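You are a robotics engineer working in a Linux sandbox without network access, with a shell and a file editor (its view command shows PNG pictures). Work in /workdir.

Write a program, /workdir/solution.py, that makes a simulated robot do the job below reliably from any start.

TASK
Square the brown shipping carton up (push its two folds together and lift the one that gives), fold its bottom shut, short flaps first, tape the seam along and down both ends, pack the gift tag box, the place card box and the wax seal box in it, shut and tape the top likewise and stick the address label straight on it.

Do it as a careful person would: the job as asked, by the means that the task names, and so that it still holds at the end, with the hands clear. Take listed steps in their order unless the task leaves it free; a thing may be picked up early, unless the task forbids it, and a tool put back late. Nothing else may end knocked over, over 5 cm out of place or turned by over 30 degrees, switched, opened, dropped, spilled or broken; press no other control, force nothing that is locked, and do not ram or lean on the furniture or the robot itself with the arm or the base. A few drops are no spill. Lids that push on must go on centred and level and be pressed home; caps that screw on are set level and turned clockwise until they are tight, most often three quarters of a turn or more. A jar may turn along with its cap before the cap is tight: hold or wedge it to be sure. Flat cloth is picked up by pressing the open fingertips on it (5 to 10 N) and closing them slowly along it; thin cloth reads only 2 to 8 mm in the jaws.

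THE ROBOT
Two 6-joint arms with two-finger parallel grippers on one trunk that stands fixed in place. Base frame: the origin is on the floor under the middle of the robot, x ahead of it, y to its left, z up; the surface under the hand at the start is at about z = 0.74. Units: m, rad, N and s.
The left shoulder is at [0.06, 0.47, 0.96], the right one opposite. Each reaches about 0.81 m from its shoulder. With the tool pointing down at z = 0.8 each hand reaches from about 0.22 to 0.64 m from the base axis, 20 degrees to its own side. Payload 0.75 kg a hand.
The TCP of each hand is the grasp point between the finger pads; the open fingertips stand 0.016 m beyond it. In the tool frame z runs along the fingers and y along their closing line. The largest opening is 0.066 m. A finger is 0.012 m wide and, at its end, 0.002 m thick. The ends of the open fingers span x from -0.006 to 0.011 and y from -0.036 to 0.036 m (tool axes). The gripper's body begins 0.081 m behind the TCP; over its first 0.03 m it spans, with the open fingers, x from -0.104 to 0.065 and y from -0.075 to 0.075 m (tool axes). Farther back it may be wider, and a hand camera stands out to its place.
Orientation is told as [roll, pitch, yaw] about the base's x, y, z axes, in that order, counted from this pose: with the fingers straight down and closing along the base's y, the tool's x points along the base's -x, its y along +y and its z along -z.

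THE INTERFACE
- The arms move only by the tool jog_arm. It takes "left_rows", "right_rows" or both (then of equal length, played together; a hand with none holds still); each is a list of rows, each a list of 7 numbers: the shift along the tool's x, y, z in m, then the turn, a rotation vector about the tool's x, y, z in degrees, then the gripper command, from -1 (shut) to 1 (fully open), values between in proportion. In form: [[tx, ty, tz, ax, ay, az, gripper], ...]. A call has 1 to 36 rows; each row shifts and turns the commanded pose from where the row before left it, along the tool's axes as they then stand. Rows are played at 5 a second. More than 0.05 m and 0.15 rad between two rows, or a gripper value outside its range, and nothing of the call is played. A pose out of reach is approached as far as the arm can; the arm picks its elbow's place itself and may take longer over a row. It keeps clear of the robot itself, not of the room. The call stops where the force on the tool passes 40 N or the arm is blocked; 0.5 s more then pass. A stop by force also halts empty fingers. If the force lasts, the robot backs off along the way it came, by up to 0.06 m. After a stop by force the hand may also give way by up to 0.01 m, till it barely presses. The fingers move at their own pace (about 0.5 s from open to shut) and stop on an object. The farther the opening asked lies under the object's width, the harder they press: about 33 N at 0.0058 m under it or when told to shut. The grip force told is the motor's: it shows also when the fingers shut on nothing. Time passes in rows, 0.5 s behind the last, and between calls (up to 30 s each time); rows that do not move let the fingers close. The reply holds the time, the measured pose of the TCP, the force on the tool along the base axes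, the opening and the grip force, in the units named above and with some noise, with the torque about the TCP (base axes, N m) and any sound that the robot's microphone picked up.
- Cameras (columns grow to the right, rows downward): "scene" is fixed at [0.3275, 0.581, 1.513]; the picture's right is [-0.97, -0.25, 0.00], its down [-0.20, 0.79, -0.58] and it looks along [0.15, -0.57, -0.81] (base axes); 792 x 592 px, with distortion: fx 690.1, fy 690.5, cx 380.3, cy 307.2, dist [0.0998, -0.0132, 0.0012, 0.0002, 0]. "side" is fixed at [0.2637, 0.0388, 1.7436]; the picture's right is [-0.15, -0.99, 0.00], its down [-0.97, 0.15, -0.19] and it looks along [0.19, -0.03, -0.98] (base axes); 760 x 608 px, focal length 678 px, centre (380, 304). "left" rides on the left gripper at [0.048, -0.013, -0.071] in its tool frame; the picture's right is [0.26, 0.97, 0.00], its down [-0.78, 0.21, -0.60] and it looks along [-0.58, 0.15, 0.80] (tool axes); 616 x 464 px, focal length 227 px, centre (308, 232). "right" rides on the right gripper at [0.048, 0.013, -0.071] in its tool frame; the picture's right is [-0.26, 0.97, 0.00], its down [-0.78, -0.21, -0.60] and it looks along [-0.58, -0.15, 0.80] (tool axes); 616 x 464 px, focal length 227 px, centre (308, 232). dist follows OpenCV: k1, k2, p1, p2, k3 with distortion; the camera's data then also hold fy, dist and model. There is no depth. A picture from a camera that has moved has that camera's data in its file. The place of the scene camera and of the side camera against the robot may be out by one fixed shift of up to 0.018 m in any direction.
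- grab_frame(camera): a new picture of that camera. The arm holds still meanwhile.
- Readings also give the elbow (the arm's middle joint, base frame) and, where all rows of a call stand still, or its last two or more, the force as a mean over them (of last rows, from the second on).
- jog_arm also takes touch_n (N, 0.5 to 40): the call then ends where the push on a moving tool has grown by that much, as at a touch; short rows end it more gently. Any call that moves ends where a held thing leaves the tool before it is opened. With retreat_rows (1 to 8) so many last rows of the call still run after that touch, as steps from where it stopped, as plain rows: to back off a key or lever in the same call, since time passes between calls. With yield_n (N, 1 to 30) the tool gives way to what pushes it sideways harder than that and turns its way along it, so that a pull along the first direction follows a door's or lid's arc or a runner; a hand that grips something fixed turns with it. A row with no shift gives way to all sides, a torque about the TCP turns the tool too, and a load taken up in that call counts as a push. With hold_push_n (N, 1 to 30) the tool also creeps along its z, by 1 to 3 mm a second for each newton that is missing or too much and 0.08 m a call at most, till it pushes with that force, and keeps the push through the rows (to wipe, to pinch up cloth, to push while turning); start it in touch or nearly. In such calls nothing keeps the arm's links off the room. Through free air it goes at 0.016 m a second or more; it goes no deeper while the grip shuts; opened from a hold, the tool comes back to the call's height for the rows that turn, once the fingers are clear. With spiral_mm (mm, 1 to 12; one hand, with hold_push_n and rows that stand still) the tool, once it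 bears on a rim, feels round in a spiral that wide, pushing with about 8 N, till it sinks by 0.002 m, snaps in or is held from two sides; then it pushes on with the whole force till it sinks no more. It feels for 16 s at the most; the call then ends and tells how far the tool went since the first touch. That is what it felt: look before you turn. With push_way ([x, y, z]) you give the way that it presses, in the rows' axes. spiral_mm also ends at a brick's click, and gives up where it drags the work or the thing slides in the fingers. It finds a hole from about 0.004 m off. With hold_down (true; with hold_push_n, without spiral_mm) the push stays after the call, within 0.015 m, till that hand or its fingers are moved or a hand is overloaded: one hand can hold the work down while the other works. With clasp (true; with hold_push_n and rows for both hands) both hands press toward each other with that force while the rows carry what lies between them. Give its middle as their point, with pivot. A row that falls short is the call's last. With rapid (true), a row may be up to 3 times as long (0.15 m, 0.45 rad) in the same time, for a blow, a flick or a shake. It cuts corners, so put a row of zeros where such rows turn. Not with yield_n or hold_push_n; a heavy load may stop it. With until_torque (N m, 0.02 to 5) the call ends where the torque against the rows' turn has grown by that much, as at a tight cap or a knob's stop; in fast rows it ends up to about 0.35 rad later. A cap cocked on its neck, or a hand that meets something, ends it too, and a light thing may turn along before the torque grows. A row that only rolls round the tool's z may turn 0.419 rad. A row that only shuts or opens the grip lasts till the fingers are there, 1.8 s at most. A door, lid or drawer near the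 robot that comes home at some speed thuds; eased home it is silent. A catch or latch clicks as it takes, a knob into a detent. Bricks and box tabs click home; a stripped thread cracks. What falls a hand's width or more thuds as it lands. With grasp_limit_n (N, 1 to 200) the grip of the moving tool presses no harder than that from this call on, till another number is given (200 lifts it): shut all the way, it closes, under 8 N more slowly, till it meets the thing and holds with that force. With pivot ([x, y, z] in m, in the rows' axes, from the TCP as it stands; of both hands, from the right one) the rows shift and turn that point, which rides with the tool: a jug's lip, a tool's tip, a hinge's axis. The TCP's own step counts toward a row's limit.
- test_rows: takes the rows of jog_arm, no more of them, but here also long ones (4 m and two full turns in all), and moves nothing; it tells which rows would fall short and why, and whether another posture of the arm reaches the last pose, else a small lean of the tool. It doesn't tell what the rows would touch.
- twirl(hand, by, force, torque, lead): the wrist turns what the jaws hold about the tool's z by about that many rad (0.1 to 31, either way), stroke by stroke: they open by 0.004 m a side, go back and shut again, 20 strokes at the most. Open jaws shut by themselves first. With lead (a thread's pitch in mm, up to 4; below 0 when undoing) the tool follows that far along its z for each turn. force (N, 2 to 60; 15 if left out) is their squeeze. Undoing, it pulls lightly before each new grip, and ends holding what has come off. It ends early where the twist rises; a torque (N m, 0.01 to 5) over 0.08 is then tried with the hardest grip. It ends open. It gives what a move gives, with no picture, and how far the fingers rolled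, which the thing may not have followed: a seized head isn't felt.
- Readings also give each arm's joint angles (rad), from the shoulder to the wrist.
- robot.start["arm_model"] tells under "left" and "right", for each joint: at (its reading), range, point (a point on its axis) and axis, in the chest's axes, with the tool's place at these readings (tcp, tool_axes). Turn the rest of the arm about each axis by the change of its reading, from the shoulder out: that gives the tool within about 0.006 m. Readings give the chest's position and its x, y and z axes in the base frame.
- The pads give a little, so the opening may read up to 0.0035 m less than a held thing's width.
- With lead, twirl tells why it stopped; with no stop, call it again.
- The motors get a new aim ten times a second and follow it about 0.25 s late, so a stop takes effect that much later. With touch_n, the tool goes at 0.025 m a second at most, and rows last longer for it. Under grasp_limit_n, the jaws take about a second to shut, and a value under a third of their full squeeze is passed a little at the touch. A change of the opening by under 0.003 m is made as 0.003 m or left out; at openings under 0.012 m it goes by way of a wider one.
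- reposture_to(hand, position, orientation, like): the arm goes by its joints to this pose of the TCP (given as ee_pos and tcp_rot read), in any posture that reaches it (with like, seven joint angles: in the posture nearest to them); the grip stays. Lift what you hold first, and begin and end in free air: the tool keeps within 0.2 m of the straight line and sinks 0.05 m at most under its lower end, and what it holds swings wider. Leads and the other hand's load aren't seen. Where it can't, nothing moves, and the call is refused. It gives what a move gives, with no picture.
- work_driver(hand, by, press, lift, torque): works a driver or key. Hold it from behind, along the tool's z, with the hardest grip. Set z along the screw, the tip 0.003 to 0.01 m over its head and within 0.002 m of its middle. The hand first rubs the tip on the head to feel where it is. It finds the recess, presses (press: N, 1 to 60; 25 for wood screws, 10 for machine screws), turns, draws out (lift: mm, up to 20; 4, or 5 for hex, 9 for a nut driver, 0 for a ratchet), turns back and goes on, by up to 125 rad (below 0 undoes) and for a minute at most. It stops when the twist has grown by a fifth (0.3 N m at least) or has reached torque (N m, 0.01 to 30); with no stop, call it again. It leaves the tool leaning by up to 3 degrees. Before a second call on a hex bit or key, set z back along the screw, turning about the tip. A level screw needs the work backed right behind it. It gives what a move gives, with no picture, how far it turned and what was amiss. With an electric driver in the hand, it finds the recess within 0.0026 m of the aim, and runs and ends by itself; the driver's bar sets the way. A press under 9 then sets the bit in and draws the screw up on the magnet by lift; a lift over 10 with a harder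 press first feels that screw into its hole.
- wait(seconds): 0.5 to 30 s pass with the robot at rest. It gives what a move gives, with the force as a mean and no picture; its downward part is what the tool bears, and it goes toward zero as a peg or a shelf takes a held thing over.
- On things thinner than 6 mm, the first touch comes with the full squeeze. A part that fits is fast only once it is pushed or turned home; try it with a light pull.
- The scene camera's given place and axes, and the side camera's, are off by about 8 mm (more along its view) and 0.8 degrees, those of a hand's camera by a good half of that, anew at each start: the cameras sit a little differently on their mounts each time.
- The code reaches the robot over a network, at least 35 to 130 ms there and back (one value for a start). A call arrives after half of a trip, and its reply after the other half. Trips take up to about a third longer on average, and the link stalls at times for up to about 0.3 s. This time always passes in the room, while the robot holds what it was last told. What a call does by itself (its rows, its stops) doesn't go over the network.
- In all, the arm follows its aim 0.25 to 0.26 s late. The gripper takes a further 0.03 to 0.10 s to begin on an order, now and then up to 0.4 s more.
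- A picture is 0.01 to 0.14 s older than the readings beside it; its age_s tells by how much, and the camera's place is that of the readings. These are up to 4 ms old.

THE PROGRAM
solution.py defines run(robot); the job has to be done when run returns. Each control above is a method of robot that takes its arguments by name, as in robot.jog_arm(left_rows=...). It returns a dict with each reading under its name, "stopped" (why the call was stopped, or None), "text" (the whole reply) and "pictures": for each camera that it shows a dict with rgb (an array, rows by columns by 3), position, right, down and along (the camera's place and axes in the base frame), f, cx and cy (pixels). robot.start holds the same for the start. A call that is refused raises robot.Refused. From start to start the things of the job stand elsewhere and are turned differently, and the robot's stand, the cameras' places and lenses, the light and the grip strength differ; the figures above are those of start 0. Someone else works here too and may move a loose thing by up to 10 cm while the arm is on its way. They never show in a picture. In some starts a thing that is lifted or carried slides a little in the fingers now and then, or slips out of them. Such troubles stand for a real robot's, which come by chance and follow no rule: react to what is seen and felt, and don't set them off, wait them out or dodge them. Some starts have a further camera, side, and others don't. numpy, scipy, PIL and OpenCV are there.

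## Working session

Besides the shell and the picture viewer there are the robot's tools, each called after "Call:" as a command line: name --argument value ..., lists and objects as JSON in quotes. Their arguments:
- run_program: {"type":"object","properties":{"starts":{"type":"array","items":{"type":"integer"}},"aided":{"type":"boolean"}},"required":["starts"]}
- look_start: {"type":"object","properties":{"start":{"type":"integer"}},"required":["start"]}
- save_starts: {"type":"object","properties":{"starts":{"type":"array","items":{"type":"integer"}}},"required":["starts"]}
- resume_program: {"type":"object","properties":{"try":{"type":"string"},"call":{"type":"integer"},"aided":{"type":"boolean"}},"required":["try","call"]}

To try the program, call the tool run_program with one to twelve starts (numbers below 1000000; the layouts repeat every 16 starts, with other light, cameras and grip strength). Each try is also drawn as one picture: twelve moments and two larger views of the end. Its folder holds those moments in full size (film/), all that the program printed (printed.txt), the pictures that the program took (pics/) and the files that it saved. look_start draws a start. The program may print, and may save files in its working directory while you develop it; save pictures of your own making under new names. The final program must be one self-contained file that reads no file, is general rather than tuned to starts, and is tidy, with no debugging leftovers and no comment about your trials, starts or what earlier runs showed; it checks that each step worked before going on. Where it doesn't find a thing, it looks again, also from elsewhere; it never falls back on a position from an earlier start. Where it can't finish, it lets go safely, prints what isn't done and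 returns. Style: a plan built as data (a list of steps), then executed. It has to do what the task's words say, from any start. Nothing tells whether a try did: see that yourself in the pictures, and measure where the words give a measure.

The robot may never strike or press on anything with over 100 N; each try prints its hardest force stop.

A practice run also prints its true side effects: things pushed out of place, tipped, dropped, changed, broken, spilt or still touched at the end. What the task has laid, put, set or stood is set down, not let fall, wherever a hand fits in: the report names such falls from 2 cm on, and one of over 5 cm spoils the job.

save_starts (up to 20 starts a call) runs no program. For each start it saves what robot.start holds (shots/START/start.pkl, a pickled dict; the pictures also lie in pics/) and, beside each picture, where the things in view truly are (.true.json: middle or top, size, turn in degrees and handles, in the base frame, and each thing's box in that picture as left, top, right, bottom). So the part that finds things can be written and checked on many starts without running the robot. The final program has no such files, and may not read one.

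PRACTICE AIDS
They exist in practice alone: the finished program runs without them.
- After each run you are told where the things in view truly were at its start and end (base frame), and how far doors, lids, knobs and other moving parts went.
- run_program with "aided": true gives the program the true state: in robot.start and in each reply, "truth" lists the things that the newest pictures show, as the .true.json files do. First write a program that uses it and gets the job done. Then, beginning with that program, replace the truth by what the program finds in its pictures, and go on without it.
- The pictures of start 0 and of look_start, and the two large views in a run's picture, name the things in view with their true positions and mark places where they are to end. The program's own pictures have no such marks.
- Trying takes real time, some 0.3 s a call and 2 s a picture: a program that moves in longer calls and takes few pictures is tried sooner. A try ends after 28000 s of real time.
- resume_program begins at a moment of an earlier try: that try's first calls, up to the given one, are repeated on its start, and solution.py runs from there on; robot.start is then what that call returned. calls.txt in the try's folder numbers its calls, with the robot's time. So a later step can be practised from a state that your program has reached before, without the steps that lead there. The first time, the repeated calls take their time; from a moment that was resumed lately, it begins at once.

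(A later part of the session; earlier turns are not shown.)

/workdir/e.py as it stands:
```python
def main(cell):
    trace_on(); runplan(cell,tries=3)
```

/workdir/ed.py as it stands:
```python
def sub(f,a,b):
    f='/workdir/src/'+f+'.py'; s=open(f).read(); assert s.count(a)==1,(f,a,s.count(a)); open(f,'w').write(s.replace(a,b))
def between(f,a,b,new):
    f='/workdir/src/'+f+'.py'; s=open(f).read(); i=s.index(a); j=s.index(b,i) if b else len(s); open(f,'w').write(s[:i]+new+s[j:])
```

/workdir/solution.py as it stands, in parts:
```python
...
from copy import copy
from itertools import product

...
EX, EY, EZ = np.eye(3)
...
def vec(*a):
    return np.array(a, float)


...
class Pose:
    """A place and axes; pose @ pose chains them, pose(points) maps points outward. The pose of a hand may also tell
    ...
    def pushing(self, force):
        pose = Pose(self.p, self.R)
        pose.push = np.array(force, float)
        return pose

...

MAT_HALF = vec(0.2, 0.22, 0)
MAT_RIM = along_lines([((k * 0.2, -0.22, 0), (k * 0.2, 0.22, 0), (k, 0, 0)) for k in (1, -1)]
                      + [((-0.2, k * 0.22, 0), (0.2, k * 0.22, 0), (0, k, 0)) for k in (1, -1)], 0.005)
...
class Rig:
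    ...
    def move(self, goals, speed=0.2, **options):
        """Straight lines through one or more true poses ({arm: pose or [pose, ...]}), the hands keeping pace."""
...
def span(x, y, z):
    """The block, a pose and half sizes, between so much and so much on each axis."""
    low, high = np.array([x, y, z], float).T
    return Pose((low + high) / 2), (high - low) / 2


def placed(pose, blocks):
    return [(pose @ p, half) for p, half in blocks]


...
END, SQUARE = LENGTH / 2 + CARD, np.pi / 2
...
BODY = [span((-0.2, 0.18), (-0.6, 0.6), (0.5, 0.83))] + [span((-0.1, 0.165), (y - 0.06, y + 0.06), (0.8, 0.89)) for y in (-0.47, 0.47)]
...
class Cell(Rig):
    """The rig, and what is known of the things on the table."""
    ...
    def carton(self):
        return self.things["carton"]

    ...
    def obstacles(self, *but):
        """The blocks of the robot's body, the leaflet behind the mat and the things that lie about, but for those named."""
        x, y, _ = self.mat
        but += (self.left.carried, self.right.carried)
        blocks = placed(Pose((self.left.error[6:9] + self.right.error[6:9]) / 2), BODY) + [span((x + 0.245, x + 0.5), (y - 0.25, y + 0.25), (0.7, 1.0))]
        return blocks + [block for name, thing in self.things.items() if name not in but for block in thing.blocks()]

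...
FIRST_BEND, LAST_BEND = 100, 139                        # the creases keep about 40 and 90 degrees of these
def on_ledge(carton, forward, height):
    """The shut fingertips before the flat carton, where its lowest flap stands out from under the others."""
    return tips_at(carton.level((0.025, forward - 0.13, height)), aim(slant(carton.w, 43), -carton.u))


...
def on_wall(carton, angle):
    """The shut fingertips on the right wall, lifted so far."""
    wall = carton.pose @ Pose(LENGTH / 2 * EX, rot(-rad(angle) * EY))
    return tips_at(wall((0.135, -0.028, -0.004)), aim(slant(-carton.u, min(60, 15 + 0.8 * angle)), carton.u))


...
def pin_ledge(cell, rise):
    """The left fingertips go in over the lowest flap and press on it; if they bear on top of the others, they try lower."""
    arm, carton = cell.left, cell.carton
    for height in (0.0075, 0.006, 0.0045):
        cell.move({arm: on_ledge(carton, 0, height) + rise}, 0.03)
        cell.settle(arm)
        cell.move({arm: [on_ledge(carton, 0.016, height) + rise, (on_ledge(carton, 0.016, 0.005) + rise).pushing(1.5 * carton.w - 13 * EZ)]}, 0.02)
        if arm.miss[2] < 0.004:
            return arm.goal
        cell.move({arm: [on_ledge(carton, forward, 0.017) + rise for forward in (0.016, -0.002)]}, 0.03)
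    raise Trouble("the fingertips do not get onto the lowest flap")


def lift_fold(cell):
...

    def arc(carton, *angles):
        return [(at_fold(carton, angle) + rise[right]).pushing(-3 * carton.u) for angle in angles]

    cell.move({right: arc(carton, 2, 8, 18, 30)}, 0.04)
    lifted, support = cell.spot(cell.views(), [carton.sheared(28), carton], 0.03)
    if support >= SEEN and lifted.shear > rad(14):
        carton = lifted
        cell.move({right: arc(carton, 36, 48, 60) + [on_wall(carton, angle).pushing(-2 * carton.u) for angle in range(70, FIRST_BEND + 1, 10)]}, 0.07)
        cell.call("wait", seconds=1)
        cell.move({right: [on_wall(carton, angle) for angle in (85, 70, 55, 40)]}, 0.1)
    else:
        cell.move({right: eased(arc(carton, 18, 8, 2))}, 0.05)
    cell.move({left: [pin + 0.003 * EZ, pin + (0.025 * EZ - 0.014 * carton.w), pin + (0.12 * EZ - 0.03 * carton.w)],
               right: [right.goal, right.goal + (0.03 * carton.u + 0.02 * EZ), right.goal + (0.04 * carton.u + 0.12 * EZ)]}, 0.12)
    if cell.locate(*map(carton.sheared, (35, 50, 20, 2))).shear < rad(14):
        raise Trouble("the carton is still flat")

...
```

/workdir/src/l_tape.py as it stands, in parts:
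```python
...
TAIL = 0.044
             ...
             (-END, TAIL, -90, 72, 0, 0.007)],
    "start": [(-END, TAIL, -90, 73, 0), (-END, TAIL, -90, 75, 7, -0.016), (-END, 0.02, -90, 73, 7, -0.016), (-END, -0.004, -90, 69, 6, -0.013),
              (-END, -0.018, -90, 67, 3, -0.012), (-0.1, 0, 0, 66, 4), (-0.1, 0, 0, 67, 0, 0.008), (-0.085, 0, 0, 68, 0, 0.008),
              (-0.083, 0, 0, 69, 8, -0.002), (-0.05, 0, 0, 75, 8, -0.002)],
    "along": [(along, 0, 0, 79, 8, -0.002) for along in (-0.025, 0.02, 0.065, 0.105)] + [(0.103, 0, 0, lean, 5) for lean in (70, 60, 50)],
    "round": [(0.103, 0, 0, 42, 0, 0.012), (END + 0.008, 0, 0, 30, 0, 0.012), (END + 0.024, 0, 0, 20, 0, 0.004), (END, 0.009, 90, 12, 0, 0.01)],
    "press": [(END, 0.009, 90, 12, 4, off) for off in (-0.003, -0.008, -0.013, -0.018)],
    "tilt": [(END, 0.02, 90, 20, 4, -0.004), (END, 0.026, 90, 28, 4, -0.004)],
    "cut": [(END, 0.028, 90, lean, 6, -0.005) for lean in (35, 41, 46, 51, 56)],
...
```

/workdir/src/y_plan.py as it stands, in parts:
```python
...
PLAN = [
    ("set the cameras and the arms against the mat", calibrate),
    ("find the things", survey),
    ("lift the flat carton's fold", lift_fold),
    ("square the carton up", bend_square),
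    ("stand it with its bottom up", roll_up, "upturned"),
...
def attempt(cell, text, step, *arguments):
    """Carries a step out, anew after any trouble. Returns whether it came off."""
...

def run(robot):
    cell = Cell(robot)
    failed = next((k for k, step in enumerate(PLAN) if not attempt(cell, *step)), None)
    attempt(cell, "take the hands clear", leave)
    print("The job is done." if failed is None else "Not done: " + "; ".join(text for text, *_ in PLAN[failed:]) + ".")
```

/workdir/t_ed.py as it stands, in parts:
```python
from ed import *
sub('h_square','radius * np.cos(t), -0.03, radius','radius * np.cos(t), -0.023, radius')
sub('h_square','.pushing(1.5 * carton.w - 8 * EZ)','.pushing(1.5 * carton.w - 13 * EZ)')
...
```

```bash
cd /workdir; python3 - <<'E'
from ed import *
sub('b_vis','MAT_HALF = vec(0.2, 0.22, 0)\n','')
sub('f_cell','''        blocks = placed(Pose((self.left.error[6:9] + self.right.error[6:9]) / 2), BODY) + [span((x + 0.245, x + 0.5), (y - 0.25, y + 0.25), (0.7, 1.0))]
        return blocks + [block''','''        body = placed(Pose((self.left.error[6:9] + self.right.error[6:9]) / 2), BODY)
        leaflet = span((x + 0.245, x + 0.5), (y - 0.25, y + 0.25), (0.7, 1.0))
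        return body + [leaflet] + [block''')
sub('h_square','''        cell.move({arm: [on_ledge(carton, 0.016, height) + rise, (on_ledge(carton, 0.016, 0.005) + rise).pushing(1.5 * carton.w - 13 * EZ)]}, 0.02)
''','''        pin = (on_ledge(carton, 0.016, 0.005) + rise).pushing(1.5 * carton.w - 13 * EZ)
        cell.move({arm: [on_ledge(carton, 0.016, height) + rise, pin]}, 0.02)
''')
sub('h_square','''        cell.move({right: arc(carton, 36, 48, 60) + [on_wall(carton, angle).pushing(-2 * carton.u) for angle in range(70, FIRST_BEND + 1, 10)]}, 0.07)
''','''        bend = [on_wall(carton, angle).pushing(-2 * carton.u) for angle in range(70, FIRST_BEND + 1, 10)]
        cell.move({right: arc(carton, 36, 48, 60) + bend}, 0.07)
''')
between('l_tape','    "start": [','    "press": [','''    "start": [(-END, TAIL, -90, 73, 0), (-END, TAIL, -90, 75, 7, -0.016), (-END, 0.02, -90, 73, 7, -0.016),
              (-END, -0.004, -90, 69, 6, -0.013), (-END, -0.018, -90, 67, 3, -0.012), (-0.1, 0, 0, 66, 4), (-0.1, 0, 0, 67, 0, 0.008),
              (-0.085, 0, 0, 68, 0, 0.008), (-0.083, 0, 0, 69, 8, -0.002), (-0.05, 0, 0, 75, 8, -0.002)],
    "along": [(along, 0, 0, 79, 8, -0.002) for along in (-0.025, 0.02, 0.065, 0.105)] + [(0.103, 0, 0, lean, 5) for lean in (70, 60, 50)],
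    "round": [(0.103, 0, 0, 42, 0, 0.012), (END + 0.008, 0, 0, 30, 0, 0.012), (END + 0.024, 0, 0, 20, 0, 0.004),
              (END, 0.009, 90, 12, 0, 0.01)],
''')
between('y_plan','def run(robot):',None,'''def run(robot):
    cell = Cell(robot)
    undone = [text for text, *_ in dropwhile(lambda step: attempt(cell, *step), PLAN)]
    if not attempt(cell, "take the hands clear", leave):
        undone.append("take the hands clear")
    print(f"Not done: {'; '.join(undone)}." if undone else "The job is done.")
''')
sub('a_geo','from itertools import product','from itertools import dropwhile, product')
E
sed -n '/^GUN_LEGS/,/"away"/p' src/l_tape.py; tail -12 src/y_plan.py; ./mk e.py; OMP_NUM_THREADS=1 python3 dry.py 3 8 | cut -c1-400; cat src/[a-y]_*.py > solution.py; rm -rf bak/src_101; cp -r src bak/src_101; python3 -c "import solution"
```

```text
GUN_LEGS = {
    "wait": [(0.16, 0, 0, 42, 0, 0.15)],
    "over": [(0.02, 0, 0, 44, 0, 0.12), (-0.07, 0, 0, 46, 0, 0.09), (-END, 0, -25, 51, 0, 0.05), (-END, 0, -90, 63, 0, 0.012),
             (-END, TAIL, -90, 72, 0, 0.007)],
    "start": [(-END, TAIL, -90, 73, 0), (-END, TAIL, -90, 75, 7, -0.016), (-END, 0.02, -90, 73, 7, -0.016),
              (-END, -0.004, -90, 69, 6, -0.013), (-END, -0.018, -90, 67, 3, -0.012), (-0.1, 0, 0, 66, 4), (-0.1, 0, 0, 67, 0, 0.008),
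              (-0.085, 0, 0, 68, 0, 0.008), (-0.083, 0, 0, 69, 8, -0.002), (-0.05, 0, 0, 75, 8, -0.002)],
    "along": [(along, 0, 0, 79, 8, -0.002) for along in (-0.025, 0.02, 0.065, 0.105)] + [(0.103, 0, 0, lean, 5) for lean in (70, 60, 50)],
    "round": [(0.103, 0, 0, 42, 0, 0.012), (END + 0.008, 0, 0, 30, 0, 0.012), (END + 0.024, 0, 0, 20, 0, 0.004),
              (END, 0.009, 90, 12, 0, 0.01)],
    "press": [(END, 0.009, 90, 12, 4, off) for off in (-0.003, -0.008, -0.013, -0.018)],
    "tilt": [(END, 0.02, 90, 20, 4, -0.004), (END, 0.026, 90, 28, 4, -0.004)],
    "cut": [(END, 0.028, 90, lean, 6, -0.005) for lean in (35, 41, 46, 51, 56)],
    "away": [(END, 0.036, 90, 48, 0, 0.02), (END, 0, 90, 45, 0, 0.025), (END, 0, 10, 42, 0, 0.1)]}
        if arm.carried in cell.things:
            put_back(cell, arm)
    if cell.things:
        cell.travel({arm: parked(arm) for arm in cell.arms.values()})


def run(robot):
    cell = Cell(robot)
    undone = [text for text, *_ in dropwhile(lambda step: attempt(cell, *step), PLAN)]
    if not attempt(cell, "take the hands clear", leave):
        undone.append("take the hands clear")
    print(f"Not done: {'; '.join(undone)}." if undone else "The job is done.")
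#3 t=633 p=176 cpu=19 2:lift_fold(0.48,0.08,-80)+slide  | 4:roll_up(0.38,0.05,-75)  | 7:tape_seam(0.38,0.05,-75)+d0.53a23k1.3 H(0.015, 0)q3=70r21+P0:0.28+P0:0.29  | 9:roll_up(0.38,-0.05,-85)  | 14:fold_long_(0.44,0.05,-70)+slide  | 15:tape_seam(0.44,0.05,-70)+d0.56a22k0.8 H(0.035, 10)q3=73r13+P0:0.28+P0:0.29 
#8 t=635 p=176 cpu=21 2:lift_fold(0.47,-0.06,-95)+slide  | 4:roll_up(0.37,0.01,-80)  | 7:tape_seam(0.37,0.01,-80)+d0.55a24k1.4 H(0.035, 0)q3=75r16+P0:0.29+P0:0.29  | 9:roll_up(0.36,-0.10,-55)  | 14:fold_long_(0.43,-0.02,-80)+slide obst=3[l8/label move:1393] | 15:tape_seam(0.43,-0.02,-80)+d0.61a27k1.9 H(0.035, 0)q3=80r16+P0:0.29+P0:0.29 lim=6[ move:2065] -askew=-19[ gl:2076] | 17:stick_labe arms=-1
```

Call:
run_program --starts '[200,201,202,203,204,205,206,207,208,209,210,211]'

```text
start 200: the program ran to its end; ended at 1084 s after 695 calls; force stops 0; side effects: none; picture: runs/101_start200/film.png
truly, at the start (base frame, m): brown shipping carton middle [0.422, -0.043, 0.742], turned -82.0 degrees; gift tag box middle [0.448, -0.432, 0.764], turned -111.0 degrees; brown shipping carton inside top [0.383, -0.049, 0.818], turned -82.0 degrees; place card box middle [0.387, -0.563, 0.763], turned -111.0 degrees; wax seal box middle [0.343, -0.469, 0.766], turned -111.0 degrees; address label middle [0.301, 0.236, 0.815], turned -111.0 degrees; brown shipping carton left bottom flap middle [0.339, -0.024, 0.748], turned to 0.0 degrees (shut 90.0, open 0.0); brown shipping carton front bottom flap middle [0.339, -0.055, 0.742], turned to 0.0 degrees (shut 90.0, open 0.0); brown shipping carton left wall middle [0.418, -0.013, 0.748], turned to 2.0 degrees (shut 90.0, open 0.0); order board middle [0.393, -0.491, 0.744], turned -111.0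 degrees; label feeder middle [0.343, 0.22, 0.777], turned -111.0 degrees; brown shipping carton left top flap middle [0.497, -0.002, 0.748], turned to 0.0 degrees (shut 90.0, open 0.0); brown shipping carton back bottom flap middle [0.36, -0.203, 0.751], turned to 0.0 degrees (shut 90.0, open 0.0); brown shipping carton front top flap middle [0.505, -0.032, 0.742], turned to 0.0 degrees (shut 90.0, open 0.0); brown shipping carton back wall middle [0.443, -0.192, 0.751], turned to 178.0 degrees (shut 90.0, open 0.0); brown shipping carton right bottom flap middle [0.368, -0.232, 0.744], turned to -0.0 degrees (shut 90.0, open 0.0)
truly, at the end (base frame, m): brown shipping carton middle [0.516, 0.028, 0.787], turned -73.0 degrees; address label middle [0.4, -0.006, 0.835], turned -164.0 degrees; label feeder middle [0.343, 0.22, 0.777], turned -111.0 degrees; order board middle [0.393, -0.491, 0.744], turned -111.0 degrees
truly, parts that move: brown shipping carton left bottom flap turns from 90 (shut) to 0 (open) degrees: 0 at the start, 0 to 100.4 on the way, 89.7 at the end; brown shipping carton front bottom flap turns from 90 (shut) to 0 (open) degrees: 0 at the start, 0 to 90.3 on the way, 90 at the end; brown shipping carton left wall turns from 90 (shut) to 0 (open) degrees: 2 at the start, 2 to 135 on the way, 92.4 at the end; brown shipping carton left top flap turns from 90 (shut) to 0 (open) degrees: 0 at the start, 0 to 96.7 on the way, 89.8 at the end; brown shipping carton back bottom flap turns from 90 (shut) to 0 (open) degrees: 0 at the start, -0.3 to 90.3 on the way, 90 at the end; brown shipping carton front top flap turns from 90 (shut) to 0 (open) degrees: 0 at the start, -1.4 to 90.3 on the way, 90.1 at the end; brown shipping carton back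 wall turns from 90 (shut) to 0 (open) degrees: 178 at the start, 45 to 178 on the way, 87.6 at the end; brown shipping carton right bottom flap turns from 90 (shut) to 0 (open) degrees: -0 at the start, -0 to 101.1 on the way, 89.7 at the end
Trying to tape the bottom: the tape does not run along the seam and down both ends
Trying to tape the top: the tape does not run along the seam and down both ends
The job is done.

start 201: the program ran to its end; ended at 812 s after 575 calls; force stops 0; side effects: none; picture: runs/101_start201/film.png
truly, at the start (base frame, m): gift tag box middle [0.462, -0.337, 0.764], turned -104.0 degrees; brown shipping carton inside top [0.356, -0.006, 0.818], turned -60.0 degrees; place card box middle [0.417, -0.475, 0.763], turned -104.0 degrees; wax seal box middle [0.362, -0.386, 0.766], turned -104.0 degrees; address label middle [0.322, 0.249, 0.815], turned -100.0 degrees; brown shipping carton left bottom flap middle [0.306, -0.001, 0.748], turned to 0.0 degrees (shut 90.0, open 0.0); brown shipping carton front bottom flap middle [0.318, -0.029, 0.742], turned to 0.0 degrees (shut 90.0, open 0.0); brown shipping carton left wall middle [0.375, 0.04, 0.748], turned to 2.0 degrees (shut 90.0, open 0.0); order board middle [0.415, -0.402, 0.744], turned -104.0 degrees; brown shipping carton right bottom flap middle [0.412, -0.182, 0.744], turned to -0.0 degrees (shut 90.0, open 0.0); brown shipping carton back bottom flap middle [0.394, -0.158, 0.751], turned to 0.0 degrees (shut 90.0, open 0.0); brown shipping carton left top flap middle [0.444, 0.08, 0.748], turned to 0.0 degrees (shut 90.0, open 0.0); brown shipping carton front top flap middle [0.462, 0.056, 0.742], turned to 0.0 degrees (shut 90.0, open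 0.0); brown shipping carton right wall middle [0.481, -0.141, 0.744], turned to 2.0 degrees (shut 90.0, open 0.0); label feeder middle [0.366, 0.241, 0.777], turned -100.0 degrees; brown shipping carton back wall middle [0.466, -0.115, 0.751], turned to 178.0 degrees (shut 90.0, open 0.0)
truly, at the end (base frame, m): brown shipping carton middle [0.483, -0.007, 0.787], turned -79.0 degrees; address label middle [0.364, -0.031, 0.835], turned -169.0 degrees; label feeder middle [0.366, 0.241, 0.777], turned -100.0 degrees; order board middle [0.415, -0.402, 0.744], turned -104.0 degrees
truly, parts that move: brown shipping carton left bottom flap turns from 90 (shut) to 0 (open) degrees: 0 at the start, 0 to 100.8 on the way, 89.7 at the end; brown shipping carton front bottom flap turns from 90 (shut) to 0 (open) degrees: 0 at the start, -0.5 to 90.3 on the way, 90 at the end; brown shipping carton left wall turns from 90 (shut) to 0 (open) degrees: 2 at the start, 2 to 135 on the way, 90.6 at the end; brown shipping carton right bottom flap turns from 90 (shut) to 0 (open) degrees: -0 at the start, -0 to 100.4 on the way, 89.7 at the end; brown shipping carton back bottom flap turns from 90 (shut) to 0 (open) degrees: 0 at the start, -6.4 to 90.3 on the way, 90 at the end; brown shipping carton left top flap turns from 90 (shut) to 0 (open) degrees: 0 at the start, 0 to 101.6 on the way, 89.7 at the end; brown shipping carton front top flap turns from 90 (shut) to 0 (open) degrees: 0 at the start, -3.6 to 89.9 on the way, 89.8 at the end; brown shipping carton right wall turns from 90 (shut) to 0 (open) degrees: 2 at the start, 2 to 135 on the way, 90.6 at the end
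Trying to tape the bottom: the tape gun is not where it was
The job is done.

start 202: the program ran to its end; ended at 770 s after 516 calls; force stops 0; side effects: none; picture: runs/101_start202/film.png
truly, at the start (base frame, m): brown shipping carton middle [0.459, 0.08, 0.742], turned -95.0 degrees; gift tag box middle [0.386, -0.402, 0.764], turned 53.0 degrees; brown shipping carton inside top [0.42, 0.084, 0.818], turned -95.0 degrees; place card box middle [0.481, -0.292, 0.763], turned 53.0 degrees; wax seal box middle [0.497, -0.395, 0.766], turned 53.0 degrees; address label middle [0.323, 0.289, 0.815], turned -94.0 degrees; brown shipping carton back bottom flap middle [0.363, -0.062, 0.751], turned to 0.0 degrees (shut 90.0, open 0.0); brown shipping carton back wall middle [0.447, -0.069, 0.751], turned to 178.0 degrees (shut 90.0, open 0.0); brown shipping carton left bottom flap middle [0.382, 0.117, 0.748], turned to 0.0 degrees (shut 90.0, open 0.0); brown shipping carton front bottom flap middle [0.376, 0.087, 0.742], turned to 0.0 degrees (shut 90.0, open 0.0); brown shipping carton back top flap middle [0.531, -0.076, 0.751], turned to 0.0 degrees (shut 90.0, open 0.0); label feeder middle [0.368, 0.286, 0.777], turned -94.0 degrees; brown shipping carton left wall middle [0.462, 0.11, 0.748], turned to 2.0 degrees (shut 90.0, open 0.0); order board middle [0.455, -0.36, 0.744], turned 53.0 degrees; brown shipping carton left top flap middle [0.542, 0.104, 0.748], turned to 0.0 degrees (shut 90.0, open 0.0); brown shipping carton front top flap middle [0.543, 0.073, 0.742], turned to 0.0 degrees (shut 90.0, open 0.0)
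truly, at the end (base frame, m): brown shipping carton middle [0.499, 0.072, 0.787], turned -69.0 degrees; address label middle [0.391, 0.027, 0.835], turned -158.0 degrees; label feeder middle [0.368, 0.286, 0.777], turned -94.0 degrees; order board middle [0.455, -0.36, 0.744], turned 53.0 degrees
truly, parts that move: brown shipping carton back bottom flap turns from 90 (shut) to 0 (open) degrees: 0 at the start, -2.6 to 90.3 on the way, 90 at the end; brown shipping carton back wall turns from 90 (shut) to 0 (open) degrees: 178 at the start, 45 to 178 on the way, 90.2 at the end; brown shipping carton left bottom flap turns from 90 (shut) to 0 (open) degrees: 0 at the start, 0 to 101 on the way, 89.7 at the end; brown shipping carton front bottom flap turns from 90 (shut) to 0 (open) degrees: 0 at the start, -0.4 to 90.3 on the way, 90 at the end; brown shipping carton back top flap turns from 90 (shut) to 0 (open) degrees: 0 at the start, 0 to 90.3 on the way, 90.2 at the end; brown shipping carton left wall turns from 90 (shut) to 0 (open) degrees: 2 at the start, 2 to 135 on the way, 89.8 at the end; brown shipping carton left top flap turns from 90 (shut) to 0 (open) degrees: 0 at the start, 0 to 102.1 on the way, 89.9 at the end; brown shipping carton front top flap turns from 90 (shut) to 0 (open) degrees: 0 at the start, -1.4 to 90.3 on the way, 90.2 at the end
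The job is done.

start 203: the program ran to its end; ended at 852 s after 584 calls; force stops 0; side effects: none; picture: runs/101_start203/film.png
truly, at the start (base frame, m): brown shipping carton middle [0.491, 0.05, 0.742], turned -99.0 degrees; gift tag box middle [0.516, -0.285, 0.764], turned -16.0 degrees; brown shipping carton inside top [0.451, 0.056, 0.818], turned -99.0 degrees; place card box middle [0.653, -0.335, 0.763], turned -16.0 degrees; wax seal box middle [0.563, -0.387, 0.766], turned -16.0 degrees; address label middle [0.43, 0.253, 0.815], turned -60.0 degrees; brown shipping carton back bottom flap middle [0.383, -0.084, 0.751], turned to 0.0 degrees (shut 90.0, open 0.0); brown shipping carton back wall middle [0.466, -0.098, 0.751], turned to 178.0 degrees (shut 90.0, open 0.0); brown shipping carton back top flap middle [0.549, -0.112, 0.751], turned to 0.0 degrees (shut 90.0, open 0.0); brown shipping carton left bottom flap middle [0.417, 0.093, 0.748], turned to 0.0 degrees (shut 90.0, open 0.0); brown shipping carton front bottom flap middle [0.408, 0.064, 0.742], turned to 0.0 degrees (shut 90.0, open 0.0); order board middle [0.58, -0.335, 0.744], turned -16.0 degrees; brown shipping carton left wall middle [0.495, 0.08, 0.748], turned to 2.0 degrees (shut 90.0, open 0.0); brown shipping carton front top flap middle [0.573, 0.036, 0.742], turned to 0.0 degrees (shut 90.0, open 0.0); label feeder middle [0.468, 0.276, 0.777], turned -60.0 degrees; brown shipping carton left top flap middle [0.574, 0.067, 0.748], turned to 0.0 degrees (shut 90.0, open 0.0)
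truly, at the end (base frame, m): brown shipping carton middle [0.495, 0.046, 0.787], turned -77.0 degrees; address label middle [0.383, 0.016, 0.835], turned -167.0 degrees; label feeder middle [0.468, 0.276, 0.777], turned -60.0 degrees
truly, parts that move: brown shipping carton back bottom flap turns from 90 (shut) to 0 (open) degrees: 0 at the start, -2.3 to 90.3 on the way, 90 at the end; brown shipping carton back wall turns from 90 (shut) to 0 (open) degrees: 178 at the start, 45 to 178 on the way, 90 at the end; brown shipping carton back top flap turns from 90 (shut) to 0 (open) degrees: 0 at the start, -0.1 to 90.3 on the way, 90.3 at the end; brown shipping carton left bottom flap turns from 90 (shut) to 0 (open) degrees: 0 at the start, 0 to 101.4 on the way, 89.7 at the end; brown shipping carton front bottom flap turns from 90 (shut) to 0 (open) degrees: 0 at the start, -0.4 to 90.3 on the way, 90 at the end; brown shipping carton left wall turns from 90 (shut) to 0 (open) degrees: 2 at the start, 2 to 135 on the way, 90 at the end; brown shipping carton front top flap turns from 90 (shut) to 0 (open) degrees: 0 at the start, -1.8 to 90.3 on the way, 90.2 at the end; brown shipping carton left top flap turns from 90 (shut) to 0 (open) degrees: 0 at the start, 0 to 98.3 on the way, 89.9 at the end
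Trying to pack the gift tag box: the gift tag box is not where it was
The job is done.

start 204: the program ran to its end; ended at 874 s after 569 calls; force stops 0; side effects: order seals is still touched; picture: runs/101_start204/film.png
truly, at the start (base frame, m): brown shipping carton middle [0.423, 0.123, 0.742], turned -83.0 degrees; gift tag box middle [0.469, -0.354, 0.764], turned -155.0 degrees; brown shipping carton inside top [0.384, 0.118, 0.818], turned -83.0 degrees; place card box middle [0.333, -0.407, 0.763], turned -155.0 degrees; wax seal box middle [0.367, -0.308, 0.766], turned -155.0 degrees; address label middle [0.3, 0.39, 0.815], turned -108.0 degrees; brown shipping carton back bottom flap middle [0.357, -0.036, 0.751], turned to 0.0 degrees (shut 90.0, open 0.0); brown shipping carton back wall middle [0.441, -0.026, 0.751], turned to 178.0 degrees (shut 90.0, open 0.0); brown shipping carton left bottom flap middle [0.34, 0.144, 0.748], turned to 0.0 degrees (shut 90.0, open 0.0); brown shipping carton left wall middle [0.419, 0.153, 0.748], turned to 2.0 degrees (shut 90.0, open 0.0); brown shipping carton front bottom flap middle [0.34, 0.113, 0.742], turned to 0.0 degrees (shut 90.0, open 0.0); brown shipping carton left top flap middle [0.499, 0.163, 0.748], turned to 0.0 degrees (shut 90.0, open 0.0); brown shipping carton back top flap middle [0.524, -0.016, 0.751], turned to 0.0 degrees (shut 90.0, open 0.0); brown shipping carton front top flap middle [0.506, 0.133, 0.742], turned to 0.0 degrees (shut 90.0, open 0.0); label feeder middle [0.343, 0.376, 0.777], turned -108.0 degrees; order board middle [0.388, -0.359, 0.744], turned -155.0 degrees
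truly, at the end (base frame, m): brown shipping carton middle [0.495, 0.041, 0.787], turned -96.0 degrees; gift tag box middle [0.436, -0.021, 0.763], turned 84.0 degrees; place card box middle [0.442, 0.091, 0.762], turned -97.0 degrees; wax seal box middle [0.276, -0.408, 1.137], turned -92.0 degrees; address label middle [0.3, 0.39, 0.815], turned -108.0 degrees; label feeder middle [0.343, 0.376, 0.777], turned -108.0 degrees; order board middle [0.388, -0.359, 0.744], turned -155.0 degrees; brown shipping carton left top flap middle [0.426, 0.122, 0.848], turned to 60.5 degrees (shut 90.0, open 0.0); red tape gun middle [0.515, 0.417, 0.769], turned -88.0 degrees
truly, parts that move: brown shipping carton back bottom flap turns from 90 (shut) to 0 (open) degrees: 0 at the start, -2 to 90.3 on the way, 90 at the end; brown shipping carton back wall turns from 90 (shut) to 0 (open) degrees: 178 at the start, 45 to 178 on the way, 90.2 at the end; brown shipping carton left bottom flap turns from 90 (shut) to 0 (open) degrees: 0 at the start, 0 to 102.2 on the way, 89.7 at the end; brown shipping carton left wall turns from 90 (shut) to 0 (open) degrees: 2 at the start, 2 to 135 on the way, 89.8 at the end; brown shipping carton front bottom flap turns from 90 (shut) to 0 (open) degrees: 0 at the start, -0.4 to 90.3 on the way, 90 at the end; brown shipping carton left top flap turns from 90 (shut) to 0 (open) degrees: 0 at the start, 0 to 101.9 on the way, 60.5 at the end; brown shipping carton back top flap turns from 90 (shut) to 0 (open) degrees: 0 at the start, -3.7 to 4.3 on the way, -1 at the end; brown shipping carton front top flap turns from 90 (shut) to 0 (open) degrees: 0 at the start, -4.6 to 3.5 on the way, -1 at the end
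Trying to pack the wax seal box: the carton is not where it was
Trying to fold the top's long flaps: the long flaps have not stayed over the short ones
Trying to fold the top's long flaps: the long flaps have not stayed over the short ones
Trying to fold the top's long flaps: the long flaps have not stayed over the short ones
Trying to fold the top's long flaps: the long flaps have not stayed over the short ones
Not done: fold the top's long flaps; tape the top; take the address label; stick the label on; see that the label lies straight.

start 205: the program ran to its end; ended at 750 s after 517 calls; force stops 0; side effects: none; picture: runs/101_start205/film.png
truly, at the start (base frame, m): brown shipping carton middle [0.466, 0.014, 0.742], turned -88.0 degrees; gift tag box middle [0.39, -0.457, 0.764], turned 62.0 degrees; brown shipping carton inside top [0.426, 0.012, 0.818], turned -88.0 degrees; place card box middle [0.468, -0.335, 0.763], turned 62.0 degrees; wax seal box middle [0.5, -0.434, 0.766], turned 62.0 degrees; address label middle [0.372, 0.28, 0.815], turned -67.0 degrees; brown shipping carton left bottom flap middle [0.385, 0.041, 0.748], turned to 0.0 degrees (shut 90.0, open 0.0); brown shipping carton front bottom flap middle [0.382, 0.011, 0.742], turned to 0.0 degrees (shut 90.0, open 0.0); order board middle [0.452, -0.406, 0.744], turned 62.0 degrees; brown shipping carton left wall middle [0.465, 0.044, 0.748], turned to 2.0 degrees (shut 90.0, open 0.0); label feeder middle [0.413, 0.298, 0.777], turned -67.0 degrees; brown shipping carton left top flap middle [0.545, 0.046, 0.748], turned to 0.0 degrees (shut 90.0, open 0.0); brown shipping carton right wall middle [0.472, -0.167, 0.744], turned to 2.0 degrees (shut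 90.0, open 0.0); brown shipping carton right bottom flap middle [0.392, -0.169, 0.744], turned to -0.0 degrees (shut 90.0, open 0.0); brown shipping carton front top flap middle [0.55, 0.016, 0.742], turned to 0.0 degrees (shut 90.0, open 0.0); brown shipping carton back bottom flap middle [0.387, -0.139, 0.751], turned to 0.0 degrees (shut 90.0, open 0.0)
truly, at the end (base frame, m): brown shipping carton middle [0.504, 0.074, 0.787], turned -69.0 degrees; address label middle [0.394, 0.034, 0.835], turned -159.0 degrees; label feeder middle [0.413, 0.298, 0.777], turned -67.0 degrees; order board middle [0.452, -0.406, 0.744], turned 62.0 degrees
truly, parts that move: brown shipping carton left bottom flap turns from 90 (shut) to 0 (open) degrees: 0 at the start, 0 to 100.3 on the way, 89.7 at the end; brown shipping carton front bottom flap turns from 90 (shut) to 0 (open) degrees: 0 at the start, -0.5 to 90.3 on the way, 90 at the end; brown shipping carton left wall turns from 90 (shut) to 0 (open) degrees: 2 at the start, 2 to 135 on the way, 89.8 at the end; brown shipping carton left top flap turns from 90 (shut) to 0 (open) degrees: 0 at the start, -0.5 to 99.4 on the way, 89.9 at the end; brown shipping carton right wall turns from 90 (shut) to 0 (open) degrees: 2 at the start, 2 to 135 on the way, 89.8 at the end; brown shipping carton right bottom flap turns from 90 (shut) to 0 (open) degrees: -0 at the start, -0 to 100.8 on the way, 89.7 at the end; brown shipping carton front top flap turns from 90 (shut) to 0 (open) degrees: 0 at the start, -2.5 to 90.2 on the way, 90.1 at the end; brown shipping carton back bottom flap turns from 90 (shut) to 0 (open) degrees: 0 at the start, -2.8 to 90.1 on the way, 90 at the end
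The job is done.

start 206: the program ran to its end; ended at 1061 s after 737 calls; force stops 0; side effects: none; picture: runs/101_start206/film.png
truly, at the start (base frame, m): brown shipping carton middle [0.47, 0.046, 0.742], turned -95.0 degrees; gift tag box middle [0.42, -0.319, 0.764], turned -23.0 degrees; brown shipping carton inside top [0.431, 0.049, 0.818], turned -95.0 degrees; place card box middle [0.549, -0.385, 0.763], turned -23.0 degrees; wax seal box middle [0.453, -0.426, 0.766], turned -23.0 degrees; address label middle [0.362, 0.277, 0.815], turned -107.0 degrees; brown shipping carton left bottom flap middle [0.393, 0.083, 0.748], turned to 0.0 degrees (shut 90.0, open 0.0); brown shipping carton front bottom flap middle [0.387, 0.053, 0.742], turned to 0.0 degrees (shut 90.0, open 0.0); label feeder middle [0.405, 0.264, 0.777], turned -107.0 degrees; brown shipping carton left wall middle [0.473, 0.076, 0.748], turned to 2.0 degrees (shut 90.0, open 0.0); brown shipping carton back bottom flap middle [0.374, -0.096, 0.751], turned to 0.0 degrees (shut 90.0, open 0.0); brown shipping carton left top flap middle [0.553, 0.069, 0.748], turned to 0.0 degrees (shut 90.0, open 0.0); brown shipping carton front top flap middle [0.554, 0.039, 0.742], turned to 0.0 degrees (shut 90.0, open 0.0); brown shipping carton back wall middle [0.457, -0.103, 0.751], turned to 178.0 degrees (shut 90.0, open 0.0); brown shipping carton back top flap middle [0.541, -0.11, 0.751], turned to 0.0 degrees (shut 90.0, open 0.0); red tape gun middle [0.58, 0.33, 0.769], turned -90.0 degrees
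truly, at the end (base frame, m): brown shipping carton middle [0.509, -0.007, 0.787], turned -85.0 degrees; address label middle [0.393, -0.022, 0.835], turned -174.0 degrees; label feeder middle [0.405, 0.264, 0.777], turned -107.0 degrees; order board middle [0.477, -0.376, 0.744], turned -23.0 degrees
truly, parts that move: brown shipping carton left bottom flap turns from 90 (shut) to 0 (open) degrees: 0 at the start, 0 to 100.8 on the way, 89.7 at the end; brown shipping carton front bottom flap turns from 90 (shut) to 0 (open) degrees: 0 at the start, -0.2 to 90.3 on the way, 90 at the end; brown shipping carton left wall turns from 90 (shut) to 0 (open) degrees: 2 at the start, 2 to 135 on the way, 88.8 at the end; brown shipping carton back bottom flap turns from 90 (shut) to 0 (open) degrees: 0 at the start, -7.5 to 90.3 on the way, 90 at the end; brown shipping carton left top flap turns from 90 (shut) to 0 (open) degrees: 0 at the start, 0 to 101.6 on the way, 90 at the end; brown shipping carton front top flap turns from 90 (shut) to 0 (open) degrees: 0 at the start, -3 to 90.3 on the way, 90.1 at the end; brown shipping carton back wall turns from 90 (shut) to 0 (open) degrees: 178 at the start, 45 to 178 on the way, 91.2 at the end; brown shipping carton back top flap turns from 90 (shut) to 0 (open) degrees: 0 at the start, -0.2 to 90.3 on the way, 90.3 at the end
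Trying to tape the bottom: a move was cut short: stopped in row 6 (left hand): the held thing left the tool; the commanded pose is now the measured one
Trying to tape the bottom: the tape does not run along the seam and down both ends
Trying to tape the top: the tape does not run along the seam and down both ends
Trying to tape the top: the carton is not shut, or not where the gun can be run over it
The job is done.

start 207: the program ran to its end; ended at 808 s after 532 calls; force stops 0; side effects: none; picture: runs/101_start207/film.png
truly, at the start (base frame, m): brown shipping carton middle [0.482, 0.034, 0.742], turned -87.0 degrees; gift tag box middle [0.605, -0.354, 0.764], turned -165.0 degrees; brown shipping carton inside top [0.443, 0.032, 0.818], turned -87.0 degrees; place card box middle [0.462, -0.381, 0.763], turned -165.0 degrees; wax seal box middle [0.513, -0.29, 0.766], turned -165.0 degrees; address label middle [0.383, 0.266, 0.815], turned -103.0 degrees; brown shipping carton left bottom flap middle [0.401, 0.06, 0.748], turned to 0.0 degrees (shut 90.0, open 0.0); brown shipping carton front bottom flap middle [0.399, 0.029, 0.742], turned to 0.0 degrees (shut 90.0, open 0.0); label feeder middle [0.427, 0.256, 0.777], turned -103.0 degrees; brown shipping carton left wall middle [0.481, 0.064, 0.748], turned to 2.0 degrees (shut 90.0, open 0.0); brown shipping carton back bottom flap middle [0.406, -0.12, 0.751], turned to 0.0 degrees (shut 90.0, open 0.0); brown shipping carton back wall middle [0.49, -0.116, 0.751], turned to 178.0 degrees (shut 90.0, open 0.0); brown shipping carton left top flap middle [0.561, 0.068, 0.748], turned to 0.0 degrees (shut 90.0, open 0.0); brown shipping carton front top flap middle [0.566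, 0.038, 0.742], turned to 0.0 degrees (shut 90.0, open 0.0); order board middle [0.525, -0.344, 0.744], turned -165.0 degrees; brown shipping carton back top flap middle [0.574, -0.112, 0.751], turned to 0.0 degrees (shut 90.0, open 0.0)
truly, at the end (base frame, m): brown shipping carton middle [0.488, 0.06, 0.787], turned -70.0 degrees; address label middle [0.379, 0.018, 0.835], turned -159.0 degrees; label feeder middle [0.427, 0.256, 0.777], turned -103.0 degrees
truly, parts that move: brown shipping carton left bottom flap turns from 90 (shut) to 0 (open) degrees: 0 at the start, 0 to 101.8 on the way, 89.7 at the end; brown shipping carton front bottom flap turns from 90 (shut) to 0 (open) degrees: 0 at the start, -0.9 to 90.3 on the way, 90 at the end; brown shipping carton left wall turns from 90 (shut) to 0 (open) degrees: 2 at the start, 2 to 135 on the way, 89.9 at the end; brown shipping carton back bottom flap turns from 90 (shut) to 0 (open) degrees: 0 at the start, -2.5 to 90.2 on the way, 90 at the end; brown shipping carton back wall turns from 90 (shut) to 0 (open) degrees: 178 at the start, 45 to 178 on the way, 90.1 at the end; brown shipping carton left top flap turns from 90 (shut) to 0 (open) degrees: 0 at the start, 0 to 102.7 on the way, 90 at the end; brown shipping carton front top flap turns from 90 (shut) to 0 (open) degrees: 0 at the start, -3.2 to 90.3 on the way, 90.2 at the end; brown shipping carton back top flap turns from 90 (shut) to 0 (open) degrees: 0 at the start, 0 to 90.3 on the way, 90.3 at the end
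The job is done.

start 208: the program ran to its end; ended at 912 s after 591 calls; force stops 0; side effects: none; picture: runs/101_start208/film.png
truly, at the start (base frame, m): brown shipping carton middle [0.437, 0.088, 0.742], turned -69.0 degrees; gift tag box middle [0.472, -0.373, 0.764], turned 73.0 degrees; brown shipping carton inside top [0.4, 0.073, 0.818], turned -69.0 degrees; place card box middle [0.523, -0.237, 0.763], turned 73.0 degrees; wax seal box middle [0.574, -0.328, 0.766], turned 73.0 degrees; address label middle [0.373, 0.365, 0.815], turned -90.0 degrees; brown shipping carton left bottom flap middle [0.351, 0.086, 0.748], turned to 0.0 degrees (shut 90.0, open 0.0); brown shipping carton front bottom flap middle [0.358, 0.057, 0.742], turned to 0.0 degrees (shut 90.0, open 0.0); brown shipping carton left wall middle [0.426, 0.116, 0.748], turned to 2.0 degrees (shut 90.0, open 0.0); brown shipping carton back bottom flap middle [0.413, -0.083, 0.751], turned to 0.0 degrees (shut 90.0, open 0.0); brown shipping carton left top flap middle [0.5, 0.145, 0.748], turned to 0.0 degrees (shut 90.0, open 0.0); brown shipping carton front top flap middle [0.515, 0.118, 0.742], turned to 0.0 degrees (shut 90.0, open 0.0); brown shipping carton back wall middle [0.491, -0.052, 0.751], turned to 178.0 degrees (shut 90.0, open 0.0); label feeder middle [0.418, 0.366, 0.777], turned -90.0 degrees; brown shipping carton back top flap middle [0.569, -0.022, 0.751], turned to 0.0 degrees (shut 90.0, open 0.0); order board middle [0.522, -0.31, 0.744], turned 73.0 degrees
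truly, at the end (base frame, m): brown shipping carton middle [0.485, 0.059, 0.787], turned -72.0 degrees; address label middle [0.375, 0.021, 0.835], turned -162.0 degrees; label feeder middle [0.418, 0.366, 0.777], turned -90.0 degrees; brown shipping carton left top flap middle [0.388, 0.103, 0.829], turned to 89.8 degrees (shut 90.0, open 0.0)
truly, parts that move: brown shipping carton left bottom flap turns from 90 (shut) to 0 (open) degrees: 0 at the start, 0 to 99.3 on the way, 89.7 at the end; brown shipping carton front bottom flap turns from 90 (shut) to 0 (open) degrees: 0 at the start, 0 to 90.2 on the way, 90 at the end; brown shipping carton left wall turns from 90 (shut) to 0 (open) degrees: 2 at the start, 2 to 135 on the way, 92.4 at the end; brown shipping carton back bottom flap turns from 90 (shut) to 0 (open) degrees: 0 at the start, -1.3 to 90.2 on the way, 90 at the end; brown shipping carton left top flap turns from 90 (shut) to 0 (open) degrees: 0 at the start, 0 to 100.4 on the way, 89.8 at the end; brown shipping carton front top flap turns from 90 (shut) to 0 (open) degrees: 0 at the start, -1.9 to 90.2 on the way, 90 at the end; brown shipping carton back wall turns from 90 (shut) to 0 (open) degrees: 178 at the start, 45 to 178 on the way, 87.6 at the end; brown shipping carton back top flap turns from 90 (shut) to 0 (open) degrees: 0 at the start, -0.5 to 90.1 on the way, 90.1 at the end
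Trying to tape the top: the tape does not run along the seam and down both ends
The job is done.

start 209: the program ran to its end; ended at 890 s after 561 calls; force stops 0; side effects: none; picture: runs/101_start209/film.png
truly, at the start (base frame, m): gift tag box middle [0.638, -0.346, 0.764], turned 154.0 degrees; brown shipping carton inside top [0.504, 0.2, 0.818], turned -104.0 degrees; place card box middle [0.513, -0.273, 0.763], turned 154.0 degrees; wax seal box middle [0.61, -0.237, 0.766], turned 154.0 degrees; address label middle [0.449, 0.466, 0.815], turned -76.0 degrees; brown shipping carton right bottom flap middle [0.421, 0.035, 0.744], turned to -0.0 degrees (shut 90.0, open 0.0); brown shipping carton back bottom flap middle [0.425, 0.065, 0.751], turned to 0.0 degrees (shut 90.0, open 0.0); brown shipping carton back wall middle [0.506, 0.044, 0.751], turned to 178.0 degrees (shut 90.0, open 0.0); brown shipping carton left bottom flap middle [0.472, 0.239, 0.748], turned to 0.0 degrees (shut 90.0, open 0.0); brown shipping carton front bottom flap middle [0.461, 0.21, 0.742], turned to 0.0 degrees (shut 90.0, open 0.0); brown shipping carton back top flap middle [0.588, 0.024, 0.751], turned to 0.0 degrees (shut 90.0, open 0.0); brown shipping carton left wall middle [0.55, 0.219, 0.748], turned to 2.0 degrees (shut 90.0, open 0.0); order board middle [0.584, -0.286, 0.744], turned 154.0 degrees; label feeder middle [0.492, 0.478, 0.777], turned -76.0 degrees; brown shipping carton left top flap middle [0.627, 0.2, 0.748], turned to 0.0 degrees (shut 90.0, open 0.0); brown shipping carton front top flap middle [0.624, 0.17, 0.742], turned to 0.0 degrees (shut 90.0, open 0.0)
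truly, at the end (base frame, m): brown shipping carton middle [0.541, 0.079, 0.787], turned -67.0 degrees; address label middle [0.435, 0.03, 0.835], turned -157.0 degrees; label feeder middle [0.492, 0.478, 0.777], turned -76.0 degrees
truly, parts that move: brown shipping carton right bottom flap turns from 90 (shut) to 0 (open) degrees: -0 at the start, -0.1 to 102 on the way, 89.7 at the end; brown shipping carton back bottom flap turns from 90 (shut) to 0 (open) degrees: 0 at the start, -4.5 to 90.1 on the way, 90 at the end; brown shipping carton back wall turns from 90 (shut) to 0 (open) degrees: 178 at the start, 45 to 178 on the way, 90 at the end; brown shipping carton left bottom flap turns from 90 (shut) to 0 (open) degrees: 0 at the start, 0 to 99.7 on the way, 89.7 at the end; brown shipping carton front bottom flap turns from 90 (shut) to 0 (open) degrees: 0 at the start, -0.7 to 90.3 on the way, 90 at the end; brown shipping carton back top flap turns from 90 (shut) to 0 (open) degrees: 0 at the start, -0.4 to 90.3 on the way, 90.2 at the end; brown shipping carton left wall turns from 90 (shut) to 0 (open) degrees: 2 at the start, 2 to 135 on the way, 90 at the end; brown shipping carton left top flap turns from 90 (shut) to 0 (open) degrees: 0 at the start, 0 to 102.2 on the way, 89.9 at the end
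The job is done.

start 210: the program ran to its end; ended at 806 s after 545 calls; force stops 0; side effects: none; picture: runs/101_start210/film.png
truly, at the start (base frame, m): brown shipping carton middle [0.495, 0.141, 0.742], turned -82.0 degrees; gift tag box middle [0.522, -0.24, 0.764], turned -111.0 degrees; brown shipping carton inside top [0.456, 0.135, 0.818], turned -82.0 degrees; place card box middle [0.461, -0.372, 0.763], turned -111.0 degrees; wax seal box middle [0.416, -0.278, 0.766], turned -111.0 degrees; address label middle [0.436, 0.332, 0.815], turned -79.0 degrees; brown shipping carton back bottom flap middle [0.432, -0.019, 0.751], turned to 0.0 degrees (shut 90.0, open 0.0); brown shipping carton left bottom flap middle [0.411, 0.16, 0.748], turned to 0.0 degrees (shut 90.0, open 0.0); brown shipping carton front bottom flap middle [0.412, 0.129, 0.742], turned to 0.0 degrees (shut 90.0, open 0.0); brown shipping carton left wall middle [0.491, 0.171, 0.748], turned to 2.0 degrees (shut 90.0, open 0.0); brown shipping carton back wall middle [0.515, -0.008, 0.751], turned to 178.0 degrees (shut 90.0, open 0.0); order board middle [0.467, -0.299, 0.744], turned -111.0 degrees; label feeder middle [0.48, 0.341, 0.777], turned -79.0 degrees; brown shipping carton left top flap middle [0.57, 0.181, 0.748], turned to 0.0 degrees (shut 90.0, open 0.0); brown shipping carton front top flap middle [0.578, 0.152, 0.742], turned to 0.0 degrees (shut 90.0, open 0.0); brown shipping carton back top flap middle [0.598, 0.004, 0.751], turned to 0.0 degrees (shut 90.0, open 0.0)
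truly, at the end (base frame, m): brown shipping carton middle [0.492, 0.06, 0.787], turned -69.0 degrees; address label middle [0.383, 0.013, 0.835], turned -159.0 degrees; label feeder middle [0.48, 0.341, 0.777], turned -79.0 degrees
truly, parts that move: brown shipping carton back bottom flap turns from 90 (shut) to 0 (open) degrees: 0 at the start, -1.8 to 90.3 on the way, 90 at the end; brown shipping carton left bottom flap turns from 90 (shut) to 0 (open) degrees: 0 at the start, 0 to 102.8 on the way, 89.7 at the end; brown shipping carton front bottom flap turns from 90 (shut) to 0 (open) degrees: 0 at the start, -0.4 to 90.3 on the way, 90 at the end; brown shipping carton left wall turns from 90 (shut) to 0 (open) degrees: 2 at the start, 2 to 135 on the way, 89.9 at the end; brown shipping carton back wall turns from 90 (shut) to 0 (open) degrees: 178 at the start, 45 to 178 on the way, 90.1 at the end; brown shipping carton left top flap turns from 90 (shut) to 0 (open) degrees: 0 at the start, 0 to 101.6 on the way, 90 at the end; brown shipping carton front top flap turns from 90 (shut) to 0 (open) degrees: 0 at the start, -1.9 to 90.3 on the way, 90.2 at the end; brown shipping carton back top flap turns from 90 (shut) to 0 (open) degrees: 0 at the start, 0 to 90.3 on the way, 90.3 at the end
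The job is done.

start 211: the program ran to its end; ended at 800 s after 509 calls; force stops 0; side effects: none; picture: runs/101_start211/film.png
truly, at the start (base frame, m): brown shipping carton middle [0.442, 0.044, 0.742], turned -81.0 degrees; gift tag box middle [0.426, -0.323, 0.764], turned 15.0 degrees; brown shipping carton inside top [0.402, 0.038, 0.818], turned -81.0 degrees; place card box middle [0.569, -0.295, 0.763], turned 15.0 degrees; wax seal box middle [0.519, -0.386, 0.766], turned 15.0 degrees; address label middle [0.328, 0.32, 0.815], turned -80.0 degrees; brown shipping carton back bottom flap middle [0.383, -0.118, 0.751], turned to 0.0 degrees (shut 90.0, open 0.0); brown shipping carton left bottom flap middle [0.358, 0.061, 0.748], turned to 0.0 degrees (shut 90.0, open 0.0); brown shipping carton back wall middle [0.465, -0.104, 0.751], turned to 178.0 degrees (shut 90.0, open 0.0); brown shipping carton front bottom flap middle [0.359, 0.03, 0.742], turned to 0.0 degrees (shut 90.0, open 0.0); brown shipping carton left wall middle [0.437, 0.074, 0.748], turned to 2.0 degrees (shut 90.0, open 0.0); order board middle [0.507, -0.332, 0.744], turned 15.0 degrees; brown shipping carton back top flap middle [0.548, -0.091, 0.751], turned to 0.0 degrees (shut 90.0, open 0.0); brown shipping carton left top flap middle [0.516, 0.086, 0.748], turned to 0.0 degrees (shut 90.0, open 0.0); brown shipping carton front top flap middle [0.524, 0.057, 0.742], turned to 0.0 degrees (shut 90.0, open 0.0); label feeder middle [0.372, 0.328, 0.777], turned -80.0 degrees
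truly, at the end (base frame, m): brown shipping carton middle [0.501, 0.071, 0.787], turned -69.0 degrees; address label middle [0.394, 0.026, 0.835], turned -159.0 degrees; label feeder middle [0.372, 0.328, 0.777], turned -80.0 degrees
truly, parts that move: brown shipping carton back bottom flap turns from 90 (shut) to 0 (open) degrees: 0 at the start, 0 to 90.3 on the way, 90 at the end; brown shipping carton left bottom flap turns from 90 (shut) to 0 (open) degrees: 0 at the start, 0 to 100.8 on the way, 89.7 at the end; brown shipping carton back wall turns from 90 (shut) to 0 (open) degrees: 178 at the start, 45 to 178 on the way, 90.1 at the end; brown shipping carton front bottom flap turns from 90 (shut) to 0 (open) degrees: 0 at the start, 0 to 90.3 on the way, 90 at the end; brown shipping carton left wall turns from 90 (shut) to 0 (open) degrees: 2 at the start, 2 to 135 on the way, 89.9 at the end; brown shipping carton back top flap turns from 90 (shut) to 0 (open) degrees: 0 at the start, 0 to 90.3 on the way, 90.3 at the end; brown shipping carton left top flap turns from 90 (shut) to 0 (open) degrees: 0 at the start, -0.7 to 99.5 on the way, 90 at the end; brown shipping carton front top flap turns from 90 (shut) to 0 (open) degrees: 0 at the start, -2.1 to 90.3 on the way, 90.2 at the end
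The job is done.
```

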